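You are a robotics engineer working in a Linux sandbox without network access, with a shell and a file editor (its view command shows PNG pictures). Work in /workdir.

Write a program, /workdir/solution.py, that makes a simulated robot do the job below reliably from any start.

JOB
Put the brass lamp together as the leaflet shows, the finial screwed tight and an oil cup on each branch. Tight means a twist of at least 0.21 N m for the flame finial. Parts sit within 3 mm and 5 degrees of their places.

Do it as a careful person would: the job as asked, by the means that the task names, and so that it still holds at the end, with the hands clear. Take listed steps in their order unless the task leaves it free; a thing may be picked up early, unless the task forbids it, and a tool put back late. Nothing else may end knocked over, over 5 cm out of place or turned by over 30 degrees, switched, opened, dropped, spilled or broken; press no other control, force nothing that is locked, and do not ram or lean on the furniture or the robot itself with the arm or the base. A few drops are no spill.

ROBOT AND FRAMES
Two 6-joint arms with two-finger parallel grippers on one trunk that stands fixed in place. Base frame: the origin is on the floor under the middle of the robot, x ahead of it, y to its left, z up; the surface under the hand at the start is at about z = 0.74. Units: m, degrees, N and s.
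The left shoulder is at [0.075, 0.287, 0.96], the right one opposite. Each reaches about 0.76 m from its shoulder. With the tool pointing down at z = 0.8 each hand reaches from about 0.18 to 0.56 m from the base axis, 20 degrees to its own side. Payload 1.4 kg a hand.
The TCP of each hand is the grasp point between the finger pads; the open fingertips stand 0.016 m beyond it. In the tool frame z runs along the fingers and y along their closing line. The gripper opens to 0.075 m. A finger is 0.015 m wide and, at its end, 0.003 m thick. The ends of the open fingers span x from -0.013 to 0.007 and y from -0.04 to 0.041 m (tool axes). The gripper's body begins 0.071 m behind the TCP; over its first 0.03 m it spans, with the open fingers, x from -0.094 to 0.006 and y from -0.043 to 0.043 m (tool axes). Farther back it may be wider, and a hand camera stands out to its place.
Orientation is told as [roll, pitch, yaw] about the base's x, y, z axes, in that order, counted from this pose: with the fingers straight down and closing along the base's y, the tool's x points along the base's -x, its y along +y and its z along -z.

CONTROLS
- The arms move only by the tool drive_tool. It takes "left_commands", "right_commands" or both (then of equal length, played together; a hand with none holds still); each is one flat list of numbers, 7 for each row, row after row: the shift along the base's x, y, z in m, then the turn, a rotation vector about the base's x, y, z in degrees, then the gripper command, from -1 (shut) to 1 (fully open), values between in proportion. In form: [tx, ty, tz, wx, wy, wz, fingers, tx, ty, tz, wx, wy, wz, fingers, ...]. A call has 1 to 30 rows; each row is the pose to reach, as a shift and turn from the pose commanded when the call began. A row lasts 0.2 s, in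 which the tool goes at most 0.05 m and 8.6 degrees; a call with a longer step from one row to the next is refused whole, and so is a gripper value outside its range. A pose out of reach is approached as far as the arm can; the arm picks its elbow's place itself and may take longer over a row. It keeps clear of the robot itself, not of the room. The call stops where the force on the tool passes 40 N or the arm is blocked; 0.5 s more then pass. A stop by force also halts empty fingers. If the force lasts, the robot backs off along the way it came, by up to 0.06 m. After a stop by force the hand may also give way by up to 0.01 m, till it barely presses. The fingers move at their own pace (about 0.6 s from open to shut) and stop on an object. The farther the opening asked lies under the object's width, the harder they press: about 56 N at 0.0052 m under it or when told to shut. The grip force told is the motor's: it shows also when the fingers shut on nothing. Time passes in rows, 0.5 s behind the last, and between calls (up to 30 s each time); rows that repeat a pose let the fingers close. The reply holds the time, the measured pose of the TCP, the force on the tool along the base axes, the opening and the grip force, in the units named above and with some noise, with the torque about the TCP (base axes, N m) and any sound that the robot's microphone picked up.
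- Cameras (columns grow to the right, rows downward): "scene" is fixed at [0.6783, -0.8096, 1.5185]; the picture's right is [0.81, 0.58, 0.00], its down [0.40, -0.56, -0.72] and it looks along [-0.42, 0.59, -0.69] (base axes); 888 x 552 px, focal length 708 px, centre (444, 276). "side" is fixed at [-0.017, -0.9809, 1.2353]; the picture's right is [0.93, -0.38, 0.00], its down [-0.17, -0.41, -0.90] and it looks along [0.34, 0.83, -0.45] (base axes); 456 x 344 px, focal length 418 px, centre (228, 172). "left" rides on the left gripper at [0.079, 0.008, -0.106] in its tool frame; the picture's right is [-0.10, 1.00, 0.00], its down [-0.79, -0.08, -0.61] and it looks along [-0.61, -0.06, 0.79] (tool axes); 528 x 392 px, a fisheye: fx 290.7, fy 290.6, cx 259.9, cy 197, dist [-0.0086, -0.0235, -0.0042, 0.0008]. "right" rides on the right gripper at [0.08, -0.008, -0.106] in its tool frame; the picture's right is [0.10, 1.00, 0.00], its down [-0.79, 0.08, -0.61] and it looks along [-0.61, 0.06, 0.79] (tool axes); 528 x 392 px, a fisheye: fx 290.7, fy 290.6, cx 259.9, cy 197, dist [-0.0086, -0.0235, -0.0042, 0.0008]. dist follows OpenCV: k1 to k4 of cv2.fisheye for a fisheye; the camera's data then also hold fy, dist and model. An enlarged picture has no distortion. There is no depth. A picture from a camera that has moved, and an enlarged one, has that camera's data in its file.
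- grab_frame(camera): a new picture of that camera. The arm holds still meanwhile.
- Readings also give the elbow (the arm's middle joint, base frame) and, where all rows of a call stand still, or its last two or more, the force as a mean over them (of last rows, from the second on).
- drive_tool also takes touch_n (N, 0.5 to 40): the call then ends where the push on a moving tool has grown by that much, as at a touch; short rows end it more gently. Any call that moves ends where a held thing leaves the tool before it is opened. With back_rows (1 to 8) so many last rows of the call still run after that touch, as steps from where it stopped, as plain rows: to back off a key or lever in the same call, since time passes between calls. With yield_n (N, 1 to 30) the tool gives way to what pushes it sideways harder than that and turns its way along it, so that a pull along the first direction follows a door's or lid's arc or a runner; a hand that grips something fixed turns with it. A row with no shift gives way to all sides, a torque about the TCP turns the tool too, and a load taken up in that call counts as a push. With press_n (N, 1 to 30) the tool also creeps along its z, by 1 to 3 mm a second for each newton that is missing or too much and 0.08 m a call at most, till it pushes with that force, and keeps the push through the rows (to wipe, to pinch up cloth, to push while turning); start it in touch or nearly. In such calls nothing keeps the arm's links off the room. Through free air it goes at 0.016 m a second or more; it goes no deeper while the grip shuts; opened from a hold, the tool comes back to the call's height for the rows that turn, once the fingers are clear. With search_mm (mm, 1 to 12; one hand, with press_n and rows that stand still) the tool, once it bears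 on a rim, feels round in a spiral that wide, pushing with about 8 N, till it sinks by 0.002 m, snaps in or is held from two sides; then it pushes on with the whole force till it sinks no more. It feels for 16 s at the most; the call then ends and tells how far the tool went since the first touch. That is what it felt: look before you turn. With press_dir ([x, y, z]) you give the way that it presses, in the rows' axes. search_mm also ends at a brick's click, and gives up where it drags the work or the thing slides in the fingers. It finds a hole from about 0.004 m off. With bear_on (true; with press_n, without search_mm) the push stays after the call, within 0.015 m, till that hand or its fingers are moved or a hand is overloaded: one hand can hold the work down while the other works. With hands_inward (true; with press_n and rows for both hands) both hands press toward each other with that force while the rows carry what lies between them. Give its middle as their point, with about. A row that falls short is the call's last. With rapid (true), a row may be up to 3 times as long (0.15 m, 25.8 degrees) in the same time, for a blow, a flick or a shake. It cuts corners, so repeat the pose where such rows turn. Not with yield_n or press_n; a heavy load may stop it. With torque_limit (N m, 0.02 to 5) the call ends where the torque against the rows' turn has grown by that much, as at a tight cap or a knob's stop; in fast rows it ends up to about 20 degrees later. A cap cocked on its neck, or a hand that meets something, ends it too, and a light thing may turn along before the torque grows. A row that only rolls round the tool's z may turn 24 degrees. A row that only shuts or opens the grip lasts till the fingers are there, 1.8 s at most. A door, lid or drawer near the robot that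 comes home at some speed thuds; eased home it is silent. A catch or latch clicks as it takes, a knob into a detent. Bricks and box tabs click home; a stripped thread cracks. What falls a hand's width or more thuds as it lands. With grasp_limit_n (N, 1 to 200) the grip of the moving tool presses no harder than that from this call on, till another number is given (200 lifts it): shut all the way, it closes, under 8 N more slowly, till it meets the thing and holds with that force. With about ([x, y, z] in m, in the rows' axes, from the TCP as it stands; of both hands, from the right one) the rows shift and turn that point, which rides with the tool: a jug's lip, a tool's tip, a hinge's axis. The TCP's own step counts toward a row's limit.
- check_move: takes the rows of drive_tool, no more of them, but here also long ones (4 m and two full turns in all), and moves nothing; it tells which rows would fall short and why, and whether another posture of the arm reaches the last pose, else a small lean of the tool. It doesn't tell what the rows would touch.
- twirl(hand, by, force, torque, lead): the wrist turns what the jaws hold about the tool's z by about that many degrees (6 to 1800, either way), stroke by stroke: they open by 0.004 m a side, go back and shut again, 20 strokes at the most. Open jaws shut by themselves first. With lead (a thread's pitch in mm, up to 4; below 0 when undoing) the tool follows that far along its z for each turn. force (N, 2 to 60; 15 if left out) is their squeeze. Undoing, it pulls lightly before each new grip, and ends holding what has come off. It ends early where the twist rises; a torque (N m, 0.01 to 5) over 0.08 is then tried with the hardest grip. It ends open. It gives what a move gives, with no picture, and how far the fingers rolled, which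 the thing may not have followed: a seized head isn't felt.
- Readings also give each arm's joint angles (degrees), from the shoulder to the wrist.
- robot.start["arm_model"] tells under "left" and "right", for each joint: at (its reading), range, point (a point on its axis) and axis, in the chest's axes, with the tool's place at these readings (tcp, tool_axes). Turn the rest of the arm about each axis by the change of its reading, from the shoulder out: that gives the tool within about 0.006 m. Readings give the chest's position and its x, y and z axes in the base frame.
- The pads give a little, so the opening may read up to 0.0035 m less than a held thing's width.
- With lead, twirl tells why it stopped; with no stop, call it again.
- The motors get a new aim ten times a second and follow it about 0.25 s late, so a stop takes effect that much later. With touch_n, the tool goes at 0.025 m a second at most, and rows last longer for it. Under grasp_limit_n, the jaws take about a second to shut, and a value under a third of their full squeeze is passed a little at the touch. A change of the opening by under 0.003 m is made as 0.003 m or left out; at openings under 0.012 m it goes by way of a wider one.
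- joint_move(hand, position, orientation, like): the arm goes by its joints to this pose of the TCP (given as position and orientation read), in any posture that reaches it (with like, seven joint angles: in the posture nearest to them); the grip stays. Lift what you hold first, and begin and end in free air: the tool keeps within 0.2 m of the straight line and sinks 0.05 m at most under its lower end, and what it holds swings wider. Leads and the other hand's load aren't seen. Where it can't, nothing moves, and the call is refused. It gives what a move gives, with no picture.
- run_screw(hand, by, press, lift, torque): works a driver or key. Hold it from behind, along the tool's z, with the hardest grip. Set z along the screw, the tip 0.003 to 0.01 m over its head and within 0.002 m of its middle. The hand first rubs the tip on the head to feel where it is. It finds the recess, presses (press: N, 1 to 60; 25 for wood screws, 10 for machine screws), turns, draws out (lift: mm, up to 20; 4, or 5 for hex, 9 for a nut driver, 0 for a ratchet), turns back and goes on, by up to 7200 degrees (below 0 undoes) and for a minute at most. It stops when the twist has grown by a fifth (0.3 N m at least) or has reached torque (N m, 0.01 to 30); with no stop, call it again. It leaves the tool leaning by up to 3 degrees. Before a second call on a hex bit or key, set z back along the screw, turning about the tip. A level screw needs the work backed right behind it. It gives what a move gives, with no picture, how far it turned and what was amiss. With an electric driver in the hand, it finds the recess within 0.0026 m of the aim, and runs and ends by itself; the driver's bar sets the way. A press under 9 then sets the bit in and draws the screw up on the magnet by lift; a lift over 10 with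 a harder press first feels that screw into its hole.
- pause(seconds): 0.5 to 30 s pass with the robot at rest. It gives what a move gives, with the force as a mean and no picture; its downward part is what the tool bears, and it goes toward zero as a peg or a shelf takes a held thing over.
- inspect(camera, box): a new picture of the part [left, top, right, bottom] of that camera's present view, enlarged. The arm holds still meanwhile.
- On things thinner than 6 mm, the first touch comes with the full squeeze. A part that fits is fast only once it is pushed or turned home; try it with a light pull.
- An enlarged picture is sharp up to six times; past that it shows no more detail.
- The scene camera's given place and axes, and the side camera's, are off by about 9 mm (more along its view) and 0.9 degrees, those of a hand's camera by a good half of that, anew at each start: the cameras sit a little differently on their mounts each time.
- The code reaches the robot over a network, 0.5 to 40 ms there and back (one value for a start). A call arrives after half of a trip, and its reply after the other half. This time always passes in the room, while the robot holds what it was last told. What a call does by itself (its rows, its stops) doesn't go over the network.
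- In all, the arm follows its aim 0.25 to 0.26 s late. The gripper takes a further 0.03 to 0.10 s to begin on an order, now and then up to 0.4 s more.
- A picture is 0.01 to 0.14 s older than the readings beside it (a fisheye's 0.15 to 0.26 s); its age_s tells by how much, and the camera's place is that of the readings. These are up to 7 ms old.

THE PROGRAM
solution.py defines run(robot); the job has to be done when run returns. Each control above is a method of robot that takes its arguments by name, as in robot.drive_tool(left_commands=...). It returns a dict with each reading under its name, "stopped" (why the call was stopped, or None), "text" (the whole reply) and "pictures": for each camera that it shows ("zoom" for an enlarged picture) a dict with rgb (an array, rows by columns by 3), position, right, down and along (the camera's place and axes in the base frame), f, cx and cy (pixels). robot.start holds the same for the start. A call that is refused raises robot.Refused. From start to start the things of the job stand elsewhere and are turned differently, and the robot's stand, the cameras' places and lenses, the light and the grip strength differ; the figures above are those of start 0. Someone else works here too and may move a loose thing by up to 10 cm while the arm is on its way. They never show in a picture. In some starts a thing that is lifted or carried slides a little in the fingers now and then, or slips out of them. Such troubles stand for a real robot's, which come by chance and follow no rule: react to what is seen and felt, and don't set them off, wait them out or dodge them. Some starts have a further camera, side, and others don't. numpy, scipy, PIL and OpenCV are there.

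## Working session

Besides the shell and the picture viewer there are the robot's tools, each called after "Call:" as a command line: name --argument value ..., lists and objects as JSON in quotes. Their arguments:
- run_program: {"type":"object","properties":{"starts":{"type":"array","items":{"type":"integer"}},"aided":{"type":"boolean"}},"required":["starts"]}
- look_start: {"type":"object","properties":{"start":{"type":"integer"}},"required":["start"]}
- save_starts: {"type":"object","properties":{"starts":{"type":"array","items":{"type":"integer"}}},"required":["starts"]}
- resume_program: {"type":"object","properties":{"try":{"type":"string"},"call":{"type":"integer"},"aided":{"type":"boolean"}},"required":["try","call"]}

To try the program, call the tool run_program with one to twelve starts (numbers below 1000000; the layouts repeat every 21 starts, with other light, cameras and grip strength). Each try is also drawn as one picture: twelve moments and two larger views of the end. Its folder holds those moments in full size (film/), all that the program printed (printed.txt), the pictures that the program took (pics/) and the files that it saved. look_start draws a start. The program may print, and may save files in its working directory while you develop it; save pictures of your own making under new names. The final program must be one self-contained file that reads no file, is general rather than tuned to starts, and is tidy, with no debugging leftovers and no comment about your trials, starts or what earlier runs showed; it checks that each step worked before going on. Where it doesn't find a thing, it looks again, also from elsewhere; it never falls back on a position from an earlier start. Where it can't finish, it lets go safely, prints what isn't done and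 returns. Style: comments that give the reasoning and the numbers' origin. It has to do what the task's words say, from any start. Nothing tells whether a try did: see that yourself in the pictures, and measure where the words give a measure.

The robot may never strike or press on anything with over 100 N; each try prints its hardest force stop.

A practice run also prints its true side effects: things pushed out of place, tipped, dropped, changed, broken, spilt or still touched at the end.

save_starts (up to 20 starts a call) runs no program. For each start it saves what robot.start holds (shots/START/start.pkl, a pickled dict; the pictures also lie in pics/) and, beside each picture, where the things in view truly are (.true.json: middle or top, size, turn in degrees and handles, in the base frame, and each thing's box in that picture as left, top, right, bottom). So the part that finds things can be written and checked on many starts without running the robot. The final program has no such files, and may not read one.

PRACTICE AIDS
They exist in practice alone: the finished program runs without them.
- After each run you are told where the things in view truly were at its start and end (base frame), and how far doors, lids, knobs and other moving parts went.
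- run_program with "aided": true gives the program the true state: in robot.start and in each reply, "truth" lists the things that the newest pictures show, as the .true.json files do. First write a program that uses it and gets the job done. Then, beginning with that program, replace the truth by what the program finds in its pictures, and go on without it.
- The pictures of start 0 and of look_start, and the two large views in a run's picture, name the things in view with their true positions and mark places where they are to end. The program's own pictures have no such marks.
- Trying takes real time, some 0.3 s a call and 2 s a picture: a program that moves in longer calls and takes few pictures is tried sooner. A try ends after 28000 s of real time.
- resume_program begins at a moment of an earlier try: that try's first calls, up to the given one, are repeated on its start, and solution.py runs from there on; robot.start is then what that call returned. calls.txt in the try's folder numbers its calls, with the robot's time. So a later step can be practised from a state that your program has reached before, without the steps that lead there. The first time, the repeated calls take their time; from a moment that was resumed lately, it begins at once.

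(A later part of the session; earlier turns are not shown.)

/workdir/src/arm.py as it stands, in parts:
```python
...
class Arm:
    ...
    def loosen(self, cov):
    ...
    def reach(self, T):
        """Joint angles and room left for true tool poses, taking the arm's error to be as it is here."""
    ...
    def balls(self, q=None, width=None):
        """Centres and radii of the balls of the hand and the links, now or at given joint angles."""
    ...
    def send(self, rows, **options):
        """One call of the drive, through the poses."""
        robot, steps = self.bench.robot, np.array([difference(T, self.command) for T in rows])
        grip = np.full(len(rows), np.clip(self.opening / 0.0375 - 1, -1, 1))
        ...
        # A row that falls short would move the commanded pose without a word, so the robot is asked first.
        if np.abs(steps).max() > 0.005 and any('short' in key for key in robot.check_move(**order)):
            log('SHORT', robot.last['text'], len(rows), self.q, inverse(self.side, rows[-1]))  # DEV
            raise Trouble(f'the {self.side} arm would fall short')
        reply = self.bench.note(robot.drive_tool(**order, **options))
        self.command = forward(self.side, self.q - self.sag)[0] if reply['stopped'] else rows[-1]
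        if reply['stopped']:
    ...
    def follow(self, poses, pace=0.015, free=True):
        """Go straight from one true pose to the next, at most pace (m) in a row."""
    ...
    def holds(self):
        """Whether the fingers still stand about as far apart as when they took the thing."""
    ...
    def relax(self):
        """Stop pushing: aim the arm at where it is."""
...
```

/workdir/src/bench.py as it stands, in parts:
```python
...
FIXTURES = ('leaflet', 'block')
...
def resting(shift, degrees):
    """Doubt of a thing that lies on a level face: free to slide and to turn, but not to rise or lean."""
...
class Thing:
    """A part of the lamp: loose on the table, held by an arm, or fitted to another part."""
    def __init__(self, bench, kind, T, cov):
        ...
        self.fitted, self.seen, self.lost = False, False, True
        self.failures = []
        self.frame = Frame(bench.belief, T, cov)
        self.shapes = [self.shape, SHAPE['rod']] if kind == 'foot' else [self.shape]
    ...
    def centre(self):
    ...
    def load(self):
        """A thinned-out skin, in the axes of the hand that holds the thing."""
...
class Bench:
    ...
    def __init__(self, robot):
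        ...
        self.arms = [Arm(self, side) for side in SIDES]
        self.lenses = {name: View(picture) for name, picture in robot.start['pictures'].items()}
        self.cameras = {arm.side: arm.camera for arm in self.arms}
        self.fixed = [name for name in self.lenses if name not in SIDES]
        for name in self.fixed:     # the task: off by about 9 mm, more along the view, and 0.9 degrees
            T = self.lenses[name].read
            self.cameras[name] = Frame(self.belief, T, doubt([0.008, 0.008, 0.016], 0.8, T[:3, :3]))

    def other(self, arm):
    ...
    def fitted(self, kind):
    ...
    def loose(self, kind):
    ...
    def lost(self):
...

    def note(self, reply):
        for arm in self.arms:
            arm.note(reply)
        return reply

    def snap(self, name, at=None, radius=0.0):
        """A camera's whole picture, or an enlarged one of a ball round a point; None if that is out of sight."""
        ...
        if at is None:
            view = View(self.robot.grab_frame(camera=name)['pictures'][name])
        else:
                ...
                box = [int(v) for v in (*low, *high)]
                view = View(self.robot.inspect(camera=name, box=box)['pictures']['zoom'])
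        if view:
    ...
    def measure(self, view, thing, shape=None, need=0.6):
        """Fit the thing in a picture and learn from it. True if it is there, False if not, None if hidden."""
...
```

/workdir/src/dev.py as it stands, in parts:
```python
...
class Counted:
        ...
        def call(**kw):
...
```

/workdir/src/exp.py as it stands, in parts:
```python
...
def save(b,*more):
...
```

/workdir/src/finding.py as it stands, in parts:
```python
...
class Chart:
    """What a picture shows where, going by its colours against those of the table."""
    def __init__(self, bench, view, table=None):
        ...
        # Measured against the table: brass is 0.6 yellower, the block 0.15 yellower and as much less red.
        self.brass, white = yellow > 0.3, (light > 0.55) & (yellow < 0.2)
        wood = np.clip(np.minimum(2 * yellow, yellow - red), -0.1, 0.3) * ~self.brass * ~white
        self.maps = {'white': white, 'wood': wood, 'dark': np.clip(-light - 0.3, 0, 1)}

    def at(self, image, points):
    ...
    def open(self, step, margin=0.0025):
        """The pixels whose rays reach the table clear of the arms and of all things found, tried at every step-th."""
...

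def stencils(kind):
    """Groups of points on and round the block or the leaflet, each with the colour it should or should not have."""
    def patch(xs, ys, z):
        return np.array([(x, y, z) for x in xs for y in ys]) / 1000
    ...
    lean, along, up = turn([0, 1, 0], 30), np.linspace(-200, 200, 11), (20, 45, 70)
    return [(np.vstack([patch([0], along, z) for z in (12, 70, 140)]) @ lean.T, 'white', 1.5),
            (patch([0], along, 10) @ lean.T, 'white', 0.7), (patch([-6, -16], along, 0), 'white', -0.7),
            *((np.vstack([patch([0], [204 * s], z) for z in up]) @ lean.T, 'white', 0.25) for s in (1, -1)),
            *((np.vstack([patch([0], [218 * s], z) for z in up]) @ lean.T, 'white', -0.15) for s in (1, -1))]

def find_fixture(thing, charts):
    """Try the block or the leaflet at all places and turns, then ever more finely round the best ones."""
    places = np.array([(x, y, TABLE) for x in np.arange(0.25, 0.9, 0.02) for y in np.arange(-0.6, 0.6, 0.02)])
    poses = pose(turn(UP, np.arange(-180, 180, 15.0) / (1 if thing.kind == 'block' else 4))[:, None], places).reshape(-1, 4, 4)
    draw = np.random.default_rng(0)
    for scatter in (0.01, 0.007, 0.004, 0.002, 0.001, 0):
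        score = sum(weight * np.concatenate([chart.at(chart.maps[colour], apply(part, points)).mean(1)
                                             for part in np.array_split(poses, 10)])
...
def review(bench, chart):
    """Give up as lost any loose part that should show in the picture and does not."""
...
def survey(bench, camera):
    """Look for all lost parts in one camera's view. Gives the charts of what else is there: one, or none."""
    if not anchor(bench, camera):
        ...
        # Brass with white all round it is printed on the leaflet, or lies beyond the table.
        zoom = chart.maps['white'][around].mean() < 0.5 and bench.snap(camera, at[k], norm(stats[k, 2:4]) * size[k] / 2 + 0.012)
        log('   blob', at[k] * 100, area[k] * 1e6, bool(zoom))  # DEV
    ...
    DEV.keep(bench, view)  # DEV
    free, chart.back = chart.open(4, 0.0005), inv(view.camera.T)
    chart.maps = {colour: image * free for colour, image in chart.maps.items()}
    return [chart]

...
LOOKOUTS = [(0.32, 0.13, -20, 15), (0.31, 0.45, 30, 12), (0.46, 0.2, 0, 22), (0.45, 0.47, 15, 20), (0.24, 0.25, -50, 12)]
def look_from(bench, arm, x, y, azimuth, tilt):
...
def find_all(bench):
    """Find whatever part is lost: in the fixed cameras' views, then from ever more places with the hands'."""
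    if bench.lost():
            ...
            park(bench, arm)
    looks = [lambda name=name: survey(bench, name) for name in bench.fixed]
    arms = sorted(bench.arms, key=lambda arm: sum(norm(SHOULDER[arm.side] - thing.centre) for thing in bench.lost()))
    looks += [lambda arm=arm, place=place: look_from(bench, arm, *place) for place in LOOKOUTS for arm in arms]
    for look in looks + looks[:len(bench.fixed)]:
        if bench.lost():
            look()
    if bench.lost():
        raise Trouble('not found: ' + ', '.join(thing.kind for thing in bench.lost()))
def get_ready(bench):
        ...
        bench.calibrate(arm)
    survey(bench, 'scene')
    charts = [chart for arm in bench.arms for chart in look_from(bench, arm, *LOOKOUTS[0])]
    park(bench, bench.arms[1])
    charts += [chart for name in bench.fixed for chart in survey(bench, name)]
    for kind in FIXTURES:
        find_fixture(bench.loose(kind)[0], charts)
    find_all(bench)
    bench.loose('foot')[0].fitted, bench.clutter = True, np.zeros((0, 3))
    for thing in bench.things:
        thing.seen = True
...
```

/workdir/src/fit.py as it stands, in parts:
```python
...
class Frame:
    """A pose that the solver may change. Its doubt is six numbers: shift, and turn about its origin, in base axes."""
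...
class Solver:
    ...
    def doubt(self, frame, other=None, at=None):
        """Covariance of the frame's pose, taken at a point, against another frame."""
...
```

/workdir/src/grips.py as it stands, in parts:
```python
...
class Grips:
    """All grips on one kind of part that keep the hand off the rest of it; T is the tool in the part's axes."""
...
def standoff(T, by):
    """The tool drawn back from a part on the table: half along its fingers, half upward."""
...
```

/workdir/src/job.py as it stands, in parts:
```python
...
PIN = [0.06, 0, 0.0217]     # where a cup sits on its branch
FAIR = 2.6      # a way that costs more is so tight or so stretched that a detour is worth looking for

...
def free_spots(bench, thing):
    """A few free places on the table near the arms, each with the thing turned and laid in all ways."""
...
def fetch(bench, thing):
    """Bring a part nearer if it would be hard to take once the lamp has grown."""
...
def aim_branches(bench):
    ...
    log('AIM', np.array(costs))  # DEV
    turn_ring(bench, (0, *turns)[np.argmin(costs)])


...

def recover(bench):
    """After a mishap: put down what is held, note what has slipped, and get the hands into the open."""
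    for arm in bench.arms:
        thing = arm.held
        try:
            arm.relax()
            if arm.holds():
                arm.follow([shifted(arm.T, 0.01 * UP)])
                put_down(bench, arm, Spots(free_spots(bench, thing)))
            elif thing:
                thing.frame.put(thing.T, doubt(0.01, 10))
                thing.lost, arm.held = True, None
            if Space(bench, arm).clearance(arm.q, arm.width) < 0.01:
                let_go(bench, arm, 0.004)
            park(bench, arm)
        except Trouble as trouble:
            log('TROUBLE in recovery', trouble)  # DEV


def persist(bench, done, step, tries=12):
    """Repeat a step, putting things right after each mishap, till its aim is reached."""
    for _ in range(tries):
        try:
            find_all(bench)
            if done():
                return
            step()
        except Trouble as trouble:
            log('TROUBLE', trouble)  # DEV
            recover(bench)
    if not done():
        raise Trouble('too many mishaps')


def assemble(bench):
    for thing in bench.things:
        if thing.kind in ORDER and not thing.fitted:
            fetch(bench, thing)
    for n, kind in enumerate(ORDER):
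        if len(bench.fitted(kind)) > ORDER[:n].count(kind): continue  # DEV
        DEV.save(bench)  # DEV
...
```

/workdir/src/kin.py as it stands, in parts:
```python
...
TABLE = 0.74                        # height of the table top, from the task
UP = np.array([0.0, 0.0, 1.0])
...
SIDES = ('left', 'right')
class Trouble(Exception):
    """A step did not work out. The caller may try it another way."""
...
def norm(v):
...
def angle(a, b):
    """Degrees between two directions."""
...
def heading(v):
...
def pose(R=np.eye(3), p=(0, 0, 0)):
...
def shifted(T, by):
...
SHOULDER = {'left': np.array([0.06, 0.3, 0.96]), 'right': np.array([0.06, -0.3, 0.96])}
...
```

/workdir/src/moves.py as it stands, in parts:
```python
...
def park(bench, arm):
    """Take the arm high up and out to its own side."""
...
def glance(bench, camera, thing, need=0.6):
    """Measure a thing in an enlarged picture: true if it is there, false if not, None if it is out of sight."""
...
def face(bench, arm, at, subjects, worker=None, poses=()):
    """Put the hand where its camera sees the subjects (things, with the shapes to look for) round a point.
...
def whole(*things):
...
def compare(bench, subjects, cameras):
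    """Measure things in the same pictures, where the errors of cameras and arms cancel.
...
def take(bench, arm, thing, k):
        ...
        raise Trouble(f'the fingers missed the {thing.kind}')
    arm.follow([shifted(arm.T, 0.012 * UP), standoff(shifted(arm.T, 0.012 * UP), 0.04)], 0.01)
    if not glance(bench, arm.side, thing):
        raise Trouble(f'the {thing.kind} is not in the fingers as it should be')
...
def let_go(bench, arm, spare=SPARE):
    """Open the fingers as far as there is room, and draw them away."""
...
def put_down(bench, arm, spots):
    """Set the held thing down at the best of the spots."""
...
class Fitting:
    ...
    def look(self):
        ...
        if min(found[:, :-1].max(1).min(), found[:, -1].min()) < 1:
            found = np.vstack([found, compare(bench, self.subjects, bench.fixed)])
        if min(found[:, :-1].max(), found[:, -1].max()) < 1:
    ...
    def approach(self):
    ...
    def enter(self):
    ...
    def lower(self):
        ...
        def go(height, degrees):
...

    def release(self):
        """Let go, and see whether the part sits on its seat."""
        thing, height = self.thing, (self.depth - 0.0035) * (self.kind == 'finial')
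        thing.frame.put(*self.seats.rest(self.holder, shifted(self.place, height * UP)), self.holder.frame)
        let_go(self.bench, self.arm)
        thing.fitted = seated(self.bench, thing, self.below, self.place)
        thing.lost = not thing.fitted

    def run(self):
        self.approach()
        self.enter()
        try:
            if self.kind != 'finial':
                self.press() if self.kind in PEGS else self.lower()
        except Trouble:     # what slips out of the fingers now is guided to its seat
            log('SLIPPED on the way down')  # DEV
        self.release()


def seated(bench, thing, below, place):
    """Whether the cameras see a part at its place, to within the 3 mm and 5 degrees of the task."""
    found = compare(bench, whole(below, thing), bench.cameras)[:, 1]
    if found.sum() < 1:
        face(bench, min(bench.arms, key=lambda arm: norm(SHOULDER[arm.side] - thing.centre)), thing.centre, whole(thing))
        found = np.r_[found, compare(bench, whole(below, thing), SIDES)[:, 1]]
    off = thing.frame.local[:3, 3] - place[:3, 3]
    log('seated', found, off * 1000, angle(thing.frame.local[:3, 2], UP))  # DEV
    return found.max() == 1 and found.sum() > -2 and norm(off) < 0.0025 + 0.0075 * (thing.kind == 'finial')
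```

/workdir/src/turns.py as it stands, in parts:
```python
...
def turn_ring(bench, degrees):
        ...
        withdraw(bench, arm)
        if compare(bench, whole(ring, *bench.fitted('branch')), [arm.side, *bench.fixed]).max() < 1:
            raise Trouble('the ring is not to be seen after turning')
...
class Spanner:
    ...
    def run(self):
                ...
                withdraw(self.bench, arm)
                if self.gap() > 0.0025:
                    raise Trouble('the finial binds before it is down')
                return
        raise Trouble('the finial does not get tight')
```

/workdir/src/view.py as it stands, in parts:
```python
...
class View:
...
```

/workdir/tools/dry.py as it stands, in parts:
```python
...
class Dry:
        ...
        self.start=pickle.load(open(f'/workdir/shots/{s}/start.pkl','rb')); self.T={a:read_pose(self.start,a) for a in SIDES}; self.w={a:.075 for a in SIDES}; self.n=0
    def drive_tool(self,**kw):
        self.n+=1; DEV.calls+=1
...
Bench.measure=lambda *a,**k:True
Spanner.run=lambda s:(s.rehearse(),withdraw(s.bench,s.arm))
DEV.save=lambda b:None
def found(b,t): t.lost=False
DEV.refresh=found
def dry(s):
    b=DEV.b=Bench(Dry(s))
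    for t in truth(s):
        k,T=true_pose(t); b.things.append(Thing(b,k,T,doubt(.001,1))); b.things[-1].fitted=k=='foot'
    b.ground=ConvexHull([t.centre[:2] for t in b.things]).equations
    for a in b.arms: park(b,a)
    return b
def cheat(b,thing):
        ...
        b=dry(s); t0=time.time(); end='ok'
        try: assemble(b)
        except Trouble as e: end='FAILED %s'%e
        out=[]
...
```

```bash
cd /workdir/src; python3 - <<'E'
import re
def sub(f,*pairs):
    s=open(f).read()
    for a,b in pairs:
        assert a in s,(f,a)
        s=s.replace(a,b)
    open(f,'w').write(s)
sub('bench.py',
('''        self.lenses = {name: View(picture) for name, picture in robot.start['pictures'].items()}
        self.cameras = {arm.side: arm.camera for arm in self.arms}
        self.fixed = [name for name in self.lenses if name not in SIDES]
        for name in self.fixed:     # the task: off by about 9 mm, more along the view, and 0.9 degrees
            T = self.lenses[name].read
            self.cameras[name] = Frame(self.belief, T, doubt([0.008, 0.008, 0.016], 0.8, T[:3, :3]))
''','''        # The side camera is left out: it is not always there, and too far off to tell small parts apart.
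        self.lenses = {name: View(robot.start['pictures'][name]) for name in ('scene', *SIDES)}
        T = self.lenses['scene'].read       # the task: off by about 9 mm, more along the view, and 0.9 degrees
        self.cameras = {'scene': Frame(self.belief, T, doubt([0.008, 0.008, 0.016], 0.8, T[:3, :3]))}
        self.cameras.update({arm.side: arm.camera for arm in self.arms})
        self.aimed = self.tight = self.checked = False      # the steps of the job that add no part
'''))
sub('turns.py',("[arm.side, *bench.fixed]","[arm.side, 'scene']"),
('''                if self.gap() > 0.0025:
                    raise Trouble('the finial binds before it is down')
''','''                if self.gap() > 0.0025:
                    raise Trouble('the finial binds before it is down')
                self.bench.tight = True
'''))
sub('finding.py',
('''def find_fixture(thing, charts):
    """Try the block or the leaflet at all places and turns, then ever more finely round the best ones."""
    places = np.array([(x, y, TABLE) for x in np.arange(0.25, 0.9, 0.02) for y in np.arange(-0.6, 0.6, 0.02)])''',
'''def find_fixture(thing, charts, nearest):
    """Try the block or the leaflet at all places beyond an x and at all turns, then ever more finely."""
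    places = np.array([(x, y, TABLE) for x in np.arange(nearest, 0.9, 0.02) for y in np.arange(-0.6, 0.6, 0.02)])'''),
('''    looks = [lambda name=name: survey(bench, name) for name in bench.fixed]
    arms = sorted(bench.arms, key=lambda arm: sum(norm(SHOULDER[arm.side] - thing.centre) for thing in bench.lost()))
    looks += [lambda arm=arm, place=place: look_from(bench, arm, *place) for place in LOOKOUTS for arm in arms]
    for look in looks + looks[:len(bench.fixed)]:
        if bench.lost():
            look()
''','''        survey(bench, 'scene')
    arms = sorted(bench.arms, key=lambda arm: sum(norm(SHOULDER[arm.side] - thing.centre) for thing in bench.lost()))
    for place in LOOKOUTS:
        for arm in arms:
            if bench.lost():
                look_from(bench, arm, *place)
            if bench.lost():
                survey(bench, 'scene')
'''),
('''    """Find whatever part is lost: in the fixed cameras' views, then from ever more places with the hands'."""''',
'''    """Find whatever part is lost: in the scene camera's view, then from ever more places with the hands'."""'''),
('''    charts += [chart for name in bench.fixed for chart in survey(bench, name)]
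    for kind in FIXTURES:
        find_fixture(bench.loose(kind)[0], charts)
    find_all(bench)
    bench.loose('foot')[0].fitted, bench.clutter = True, np.zeros((0, 3))
''','''    charts += survey(bench, 'scene')
    find_all(bench)
    foot, = bench.loose('foot')
    find_fixture(bench.loose('block')[0], charts, 0.25)
    find_fixture(bench.loose('leaflet')[0], charts, foot.T[0, 3] + 0.08)     # it stands behind the work
    foot.fitted, bench.clutter = True, np.zeros((0, 3))
'''))
sub('moves.py',("compare(bench, self.subjects, bench.fixed)","compare(bench, self.subjects, ['scene'])"),
('''    arm.follow([shifted(arm.T, 0.012 * UP), standoff(shifted(arm.T, 0.012 * UP), 0.04)], 0.01)
''','''    # Straight up at first: a part that has stuck on the lamp has to come off its peg.
    raised = shifted(arm.T, (0.022 if thing.centre[2] > TABLE + 0.05 else 0.012) * UP)
    arm.follow([raised, standoff(raised, 0.04)], 0.01)
'''))
s=open('moves.py').read()
s=s[:s.index('    def release(self):')]+'''    def release(self):
        """Let go, and see whether the part sits on its seat. If it hangs near it, it is to be taken anew."""
        bench, thing, height = self.bench, self.thing, (self.depth - 0.0035) * (self.kind == 'finial')
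        rest, cov = self.seats.rest(self.holder, shifted(self.place, height * UP))
        thing.frame.put(rest, cov, self.holder.frame)
        thing.place, thing.lost = self.place, True
        let_go(bench, self.arm)
        for more in (doubt(0, 0), doubt([0.002, 0.002, 0.005], 8)):
            thing.frame.put(rest, cov + more, self.holder.frame)
            thing.lost = False
            if witnessed(bench, thing, self.below):
                thing.fitted = seated(thing)
                break
            thing.lost = True
        if not thing.fitted:
            thing.frame.put(thing.T, doubt(0.002, 2))
            raise Trouble(f'the {self.kind} is not on its seat')

    def run(self):
        try:
            self.approach()
            self.enter()
        except Trouble:
            if self.arm.holds():
                if self.off()[2] < self.depth + 0.006 and norm(self.off()[:2]) < 0.02:
                    self.arm.follow([shifted(self.arm.T, (self.depth + 0.008 - self.off()[2]) * UP)], 0.005, free=False)
                raise
            log('SLIPPED before entering', self.off() * 1000)  # DEV
            if norm(self.off()[:2]) > 0.01:
                raise
        # From here on, a part that leaves the fingers is guided to its seat.
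        with suppress(Trouble):
            if self.arm.holds() and self.kind != 'finial':
                self.press() if self.kind in PEGS else self.lower()
        self.release()


def witnessed(bench, thing, below):
    """Whether the cameras see a part on the lamp where it is thought to be; in doubt, a hand looks closely."""
    found = compare(bench, whole(below, thing), bench.cameras)[:, 1]
    if found.sum() < 2:
        face(bench, min(bench.arms, key=lambda arm: norm(SHOULDER[arm.side] - thing.centre)), thing.centre, whole(thing))
        found = np.r_[found, compare(bench, whole(below, thing), SIDES)[:, 1]]
    log('seated', thing.kind, found, (thing.frame.local[:3, 3] - thing.place[:3, 3]) * 1000, angle(thing.frame.local[:3, 2], UP))  # DEV
    return found.sum() > 0


def seated(thing):
    """Whether a part is within the 3 mm and 5 degrees of the task. The finial has its thread still to go."""
    off = (thing.frame.local[:3, 3] - thing.place[:3, 3]) * [1, 1, 0.25 if thing.kind == 'finial' else 1]
    return norm(off) < 0.0027 and angle(thing.frame.local[:3, 2], UP) < 5.5
'''
open('moves.py','w').write(s)

s=open('job.py').read()
s=s.replace('''    turn_ring(bench, (0, *turns)[np.argmin(costs)])
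''','''    bench.aimed = True
    turn_ring(bench, (0, *turns)[np.argmin(costs)])
''')
s=s[:s.index('def recover')]+'''def recover(bench):
    """After a mishap: put down what is held, note what has slipped, and get the hands into the open."""
    for arm in sorted(bench.arms, key=lambda arm: arm.held is None):
        for attempt in range(3):
            try:
                arm.relax()
                if arm.holds():
                    arm.follow([shifted(arm.T, 0.01 * UP)], free=False)
                    put_down(bench, arm, Spots(free_spots(bench, arm.held)))
                elif arm.held:
                    arm.held.frame.put(arm.held.T, doubt(0.01, 10))
                    arm.held.lost, arm.held = True, None
                if attempt or Space(bench, arm).clearance(arm.q, arm.width) < 0.01:
                    let_go(bench, arm, 0.004)
                park(bench, arm)
                break
            except Trouble as trouble:
                log('TROUBLE in recovery', trouble)  # DEV


def follow_lamp(bench):
    """Make sure of where the lamp stands: it is loose, and may have been pushed."""
    foot, = bench.fitted('foot')
    if glance(bench, 'scene', foot) is False:
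        foot.frame.loosen(resting(0.035, 3))
        log('LAMP MOVED')  # DEV
        if not glance(bench, 'scene', foot):
            look_from(bench, bench.arms[0], *LOOKOUTS[0])


def check_lamp(bench):
    """Look the finished lamp over, with the hands clear. A cup that has come off is put on again."""
    for arm in bench.arms:
        park(bench, arm)
    for cup in bench.fitted('cup'):
        branch, = (thing for thing in bench.things if thing.frame is cup.frame.parent)
        cup.frame.loosen(doubt(0.001, 2))
        cup.lost = not witnessed(bench, cup, branch)
        if cup.lost or not seated(cup):
            cup.fitted = False
            cup.frame.put(cup.T, doubt(0.002, 2))
            raise Trouble('a cup is not on its seat')
    for arm in bench.arms:
        park(bench, arm)
    bench.checked = True


def steps_left(bench):
    """What is still to do, in the leaflet's order: the name of each step, and how to get on with it."""
    steps = []
    for n, kind in enumerate(ORDER):
        if kind == 'bowl' and not bench.aimed:
            steps.append(('turning the branches into reach', aim_branches))
        if len(bench.fitted(kind)) <= ORDER[:n].count(kind):
            steps.append((f'fitting a {kind}', partial(advance, kind=kind)))
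        if kind == 'finial' and not bench.tight:
            steps.append(('tightening the finial', lambda bench: Spanner(bench).run()))
    return steps + [('looking the lamp over', check_lamp)] * (not bench.checked)


def assemble(bench):
    """Work through the steps, putting things right after each mishap, as long as there is headway."""
    if not bench.fitted('dish'):  # DEV
      for thing in bench.things:
        if thing.kind in ORDER:
            fetch(bench, thing)
    tries = Counter()
    while steps_left(bench):
        left = len(steps_left(bench))
        tries[left] += 1
        if tries[left] > TRIES:
            return
        try:
            DEV.save(bench)  # DEV
            if tries[left] > 1:
                follow_lamp(bench)
            review(bench, Chart(bench, bench.snap('scene')))
            find_all(bench)
            steps_left(bench)[0][1](bench)
        except Trouble as trouble:
            log('TROUBLE', trouble)  # DEV
            recover(bench)
'''
s=s.replace("FAIR = 2.6 ","TRIES = 12      # at one step, counting those that only make it possible\nFAIR = 2.6 ")
open('job.py','w').write(s)
E
head -20 kin.py; grep -n "Refused" *.py | head
```

```text
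import copy
from contextlib import contextmanager

import cv2
import numpy as np
from scipy.spatial import ConvexHull, cKDTree
from scipy.spatial.transform import Rotation

TABLE = 0.74                        # height of the table top, from the task
UP = np.array([0.0, 0.0, 1.0])
DOWN = np.diag([-1.0, 1.0, -1.0])   # the tool's axes at orientation [0, 0, 0]
SIDES = ('left', 'right')


class Trouble(Exception):
    """A step did not work out. The caller may try it another way."""


# --- Poses: 4 x 4 matrices, alone or in stacks ---------------------------------------------------------------

dev.py:29:    def __init__(self, robot): self.robot = robot; self.start = robot.start; self.Refused = robot.Refused; self.truth = robot.start.get('truth')
exp.py:9:        except robot.Refused: continue
```

```bash
cd /workdir/src; python3 - <<'E'
def sub(f,*pairs):
    s=open(f).read()
    for a,b in pairs:
        assert a in s,(f,a)
        s=s.replace(a,b)
    open(f,'w').write(s)
sub('kin.py',("from contextlib import contextmanager\n","from collections import Counter\nfrom contextlib import contextmanager, suppress\nfrom functools import partial\n"))
sub('bench.py',('''    def note(self, reply):
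        for arm in self.arms:
            arm.note(reply)
        return reply
''','''    def call(self, control, **arguments):
        try:
            return getattr(self.robot, control)(**arguments)
        except self.robot.Refused as refusal:
            raise Trouble(f'{control} was refused: {refusal}') from refusal
'''),
("self.robot.grab_frame(camera=name)","self.call('grab_frame', camera=name)"),
("self.robot.inspect(camera=name, box=box)","self.call('inspect', camera=name, box=box)"),
("        self.failures = []\n","        self.failures, self.place = [], None\n"))
sub('arm.py',("robot, steps = self.bench.robot, np.array(","bench, steps = self.bench, np.array("),
("robot.check_move(**order)","bench.call('check_move', **order)"),("robot.last['text']","bench.robot.last['text']"),
('''        reply = self.bench.note(robot.drive_tool(**order, **options))
''','''        reply = bench.call('drive_tool', **order, **options)
        for arm in bench.arms:
            arm.note(reply)
'''))
sub('../tools/dry.py',("    def drive_tool(self,**kw):","    def check_move(self,**kw): return {}\n    def drive_tool(self,**kw):"),
('''def found(b,t): t.lost=False
DEV.refresh=found
''','''def found(b):
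    for t in b.lost(): t.lost=False
job.find_all=found; job.review=lambda *a:None; job.Chart=lambda *a:None
'''),
("Spanner.run=lambda s:(s.rehearse(),withdraw(s.bench,s.arm))","Spanner.run=lambda s:(s.rehearse(),withdraw(s.bench,s.arm),setattr(s.bench,'tight',True),s.finial.frame.put(s.foot.T@s.finial.place,doubt(.001,1),s.foot.frame))"),
("b.things[-1].fitted=k=='foot'\n","b.things[-1].fitted=k=='foot'; b.things[-1].lost=False\n"),
('''    for a in b.arms: park(b,a)
''','''    for k,T in fixtures(s).items(): b.things.append(Thing(b,k,T,doubt(.001,1))); b.things[-1].lost=False
    for a in b.arms: park(b,a)
'''),
("def dry(s):",'''def fixtures(s):
    f='/workdir/v/fix%d.pkl'%(s%21)
    return pickle.load(open(f,'rb'))
def dry(s):'''),
("        try: assemble(b)\n","        try: assemble(b); end='ok' if not steps_left(b) else 'LEFT '+steps_left(b)[0][0]\n"))
E
cat > ../tools/t10.py <<'E'
"""Fixtures in the start pictures -> v/fixN.pkl (for dry runs)."""
from sim0 import *
import exp, dev
DEV.on=False
ims=[]
for s in range(21):
    charts=[]
    for k in (s,s+21):
        if k>39: continue
        b=fake(k); b.things+=[Thing(b,kk,pose(p=[.45,0,0]),resting(.1,0)) for kk in FIXTURES]
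        for n in ('scene','left','right'):
            v=b.lenses[n]; v.camera=b.cameras[n]; v.name=n
            if not sum(bool(b.measure(v,t,need=.7)) for t in b.things if t.kind in ('foot','dish','bowl','ring')): continue
            c=Chart(b,v); free=c.open(4,.0005); c.maps={a:m*free for a,m in c.maps.items()}; charts.append(c)
    out={}
    for t in b.things[-2:]:
        find_fixture(t,charts,.25 if t.kind=='block' else b.loose('foot')[0].T[0,3]+.08); out[t.kind]=t.T
    pickle.dump(out,open('/workdir/v/fix%d.pkl'%s,'wb'))
    print(s,len(charts),b.loose('foot')[0].T[:2,3]*100,*[(k,T[:2,3]*100,round(heading(T[:3,0]))) for k,T in out.items()],flush=True)
E
cd ../tools; OMP_NUM_THREADS=1 python3 t10.py 2>&1 | sed 's/array//g'
```

```text
0 6 [ 29.4 -11.2] ('leaflet', ([57.3, 16.8]), 4) ('block', ([ 35.1, -32.6]), 0)
1 6 [50.1  3.9] ('leaflet', ([78.3, 17. ]), 8) ('block', ([ 55.9, -18. ]), -1)
2 6 [45.   9.1] ('leaflet', ([67.4, 32.6]), -2) ('block', ([ 50.8, -13. ]), 0)
3 6 [ 38.8 -10.5] ('leaflet', ([67.5,  3.2]), 0) ('block', ([ 46.9, -30.2]), 3)
4 6 [48.5  4.2] ('leaflet', ([79.8, 18.3]), 5) ('block', ([ 58.9, -17.8]), -4)
5 6 [52.8  6.6] ('leaflet', ([68.7, 45.8]), 7) ('block', ([ 51. , -12.8]), 0)
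6 6 [ 45.1 -10.9] ('leaflet', ([61.3, 58.1]), -37) ('block', ([ 50.9, -32.9]), 0)
7 6 [45.1  4.7] ('leaflet', ([69.5, 20. ]), -2) ('block', ([ 50.8, -17.6]), 0)
8 6 [48.6 -2.7] ('leaflet', ([65.3, 59. ]), -40) ('block', ([ 48.8, -24.1]), 0)
9 6 [ 35.  -10.9] ('leaflet', ([65.1, 60. ]), -38) ('block', ([ 40.5, -32.3]), -6)
10 6 [49.9 -4.3] ('leaflet', ([64.4, 60.2]), -55) ('block', ([ 57. , -23.1]), 0)
11 6 [45.6  3.4] ('leaflet', ([71. , 29.4]), -10) ('block', ([ 50.8, -18. ]), 0)
12 6 [45.1  1.4] ('leaflet', ([69.3, 24.2]), 0) ('block', ([ 48.4, -18.5]), 9)
13 6 [49.  -4.2] ('leaflet', ([72.1, 36.1]), 5) ('block', ([ 55.8, -27.6]), -1)
14 6 [45. -1.] ('leaflet', ([58.4, 61.9]), -60) ('block', ([ 50.8, -23.3]), -1)
15 6 [45.   9.1] ('leaflet', ([70.3, 35.6]), -4) ('block', ([ 50.8, -13.1]), 0)
16 6 [ 45.  -10.9] ('leaflet', ([64.4, 59.7]), -38) ('block', ([ 50.9, -33.1]), 0)
17 6 [52.6  1. ] ('leaflet', ([75.6, 20.5]), -4) ('block', ([ 55.8, -17.9]), 0)
18 6 [49.7  4.7] ('leaflet', ([78. , 15.5]), 3) ('block', ([ 54.7, -20.8]), -5)
19 3 [ 45.  -28.9] ('leaflet', ([ 67.4, -15.2]), -4) ('block', ([ 53. , -55.5]), -14)
20 3 [47.8 -5.2] ('leaflet', ([73.7, 10.2]), -7) ('block', ([ 53.3, -27.2]), -13)
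```

```bash
cd /workdir/src; cat > ../tools/sub.py <<'E'
def sub(f,*pairs):
    s=open(f).read()
    for a,b in pairs:
        assert a in s,(f,a)
        s=s.replace(a,b)
    open(f,'w').write(s)
E
PYTHONPATH=../tools python3 - <<'E'
from sub import sub
sub('finding.py',
('''        self.brass, white = yellow > 0.3, (light > 0.55) & (yellow < 0.2)
        wood = np.clip(np.minimum(2 * yellow, yellow - red), -0.1, 0.3) * ~self.brass * ~white
        self.maps = {'white': white, 'wood': wood, 'dark': np.clip(-light - 0.3, 0, 1)}
''','''        self.brass, self.white, self.dark = yellow > 0.3, (light > 0.55) & (yellow < 0.2), np.clip(-light - 0.3, 0, 1)
        self.wood = np.clip(np.minimum(2 * yellow, yellow - red), -0.1, 0.3) * ~self.brass * ~self.white
        self.paper = None
'''),
('''

def stencils(kind):''','''
    def remainder(self):
        """Blank out all that is accounted for. Unlike the floor, the leaflet is white with brass printed on it."""
        free, self.back = self.open(4, 0.003), inv(self.view.camera.T)
        self.white, self.wood, self.dark = self.white * free, self.wood * free, self.dark * free
        ink = self.brass & free & (cv2.blur(self.white.astype(np.float32), (15, 15)) > 0.4)
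        self.paper = self.white * np.minimum(cv2.blur(ink.astype(np.float32), (71, 71)) / 0.02, 1)
        return self


def stencils(kind):'''),
("@ lean.T, 'white', 1.5),","@ lean.T, 'paper', 2),"),
("(patch([0], along, 10) @ lean.T, 'white', 0.7)","(patch([0], along, 10) @ lean.T, 'paper', 0.7)"),
("'white', 0.25) for s","'paper', 0.25) for s"),
("else 4))[:, None]","else 6))[:, None]"),
("chart.maps[colour]","getattr(chart, colour)"),("chart.maps['white']","chart.white"),
('''    free, chart.back = chart.open(4, 0.0005), inv(view.camera.T)
    chart.maps = {colour: image * free for colour, image in chart.maps.items()}
    return [chart]''','''    return [chart]'''),
("charts = [chart for arm","charts = [chart.remainder() for arm"),
("charts += survey(bench, 'scene')","charts += [chart.remainder() for chart in survey(bench, 'scene')]"),
("Gives the charts of what else is there: one, or none.","Gives its chart in a list, if it could be used."))
sub('../tools/t10.py',("c=Chart(b,v); free=c.open(4,.0005); c.maps={a:m*free for a,m in c.maps.items()}; charts.append(c)","charts.append(Chart(b,v).remainder())"),
("*[(k,T[:2,3]*100,round(heading(T[:3,0]))) for k,T in out.items()],flush=True","out['leaflet'][:2,3]*100,round(heading(out['leaflet'][:3,0])),end='; '"))
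E
cd ../tools; OMP_NUM_THREADS=1 python3 t10.py 2>&1 | sed 's/array//g'; ./dryall.sh
```

```text
0 6 [ 29.4 -11.2] [57.5 17.6] 4; 1 6 [50.1  3.9] [78.7 16.2] 9; 2 6 [45.   9.1] [68.3 15.1] 0; 3 6 [ 38.8 -10.5] [67.4  2.9] -1; 4 6 [48.5  4.2] [79.9 18.3] 4; 5 6 [52.8  6.6] [71.7 30.2] 6; 6 6 [ 45.1 -10.9] [75.9  5.7] 3; 7 6 [45.1  4.7] [69.5 20. ] -2; 8 6 [48.6 -2.7] [73.7 11.4] 2; 9 6 [ 35.  -10.9] [62.9  7.2] -7; 10 6 [49.9 -4.3] [73.7 19. ] -2; 11 6 [45.6  3.4] [71.3 29.4] -11; 12 6 [45.1  1.4] [76.  18.3] 0; 13 6 [49.  -4.2] [73.5 17.7] 3; 14 6 [45. -1.] [74.1 10.4] 9; 15 6 [45.   9.1] [70.4 35.6] -4; 16 6 [ 45.  -10.9] [72.8  5.3] -8; 17 6 [52.6  1. ] [72.9 16.7] 10; 18 6 [49.7  4.7] [78.  15.5] 3; 19 3 [ 45.  -28.9] [ 67.8 -16.5] -2; 20 3 [47.8 -5.2] [73.8 10. ] -6; 
Still running in the background as job /tmp/bash_jobs.1000/153a44f2ea99 (pid 5964).
```

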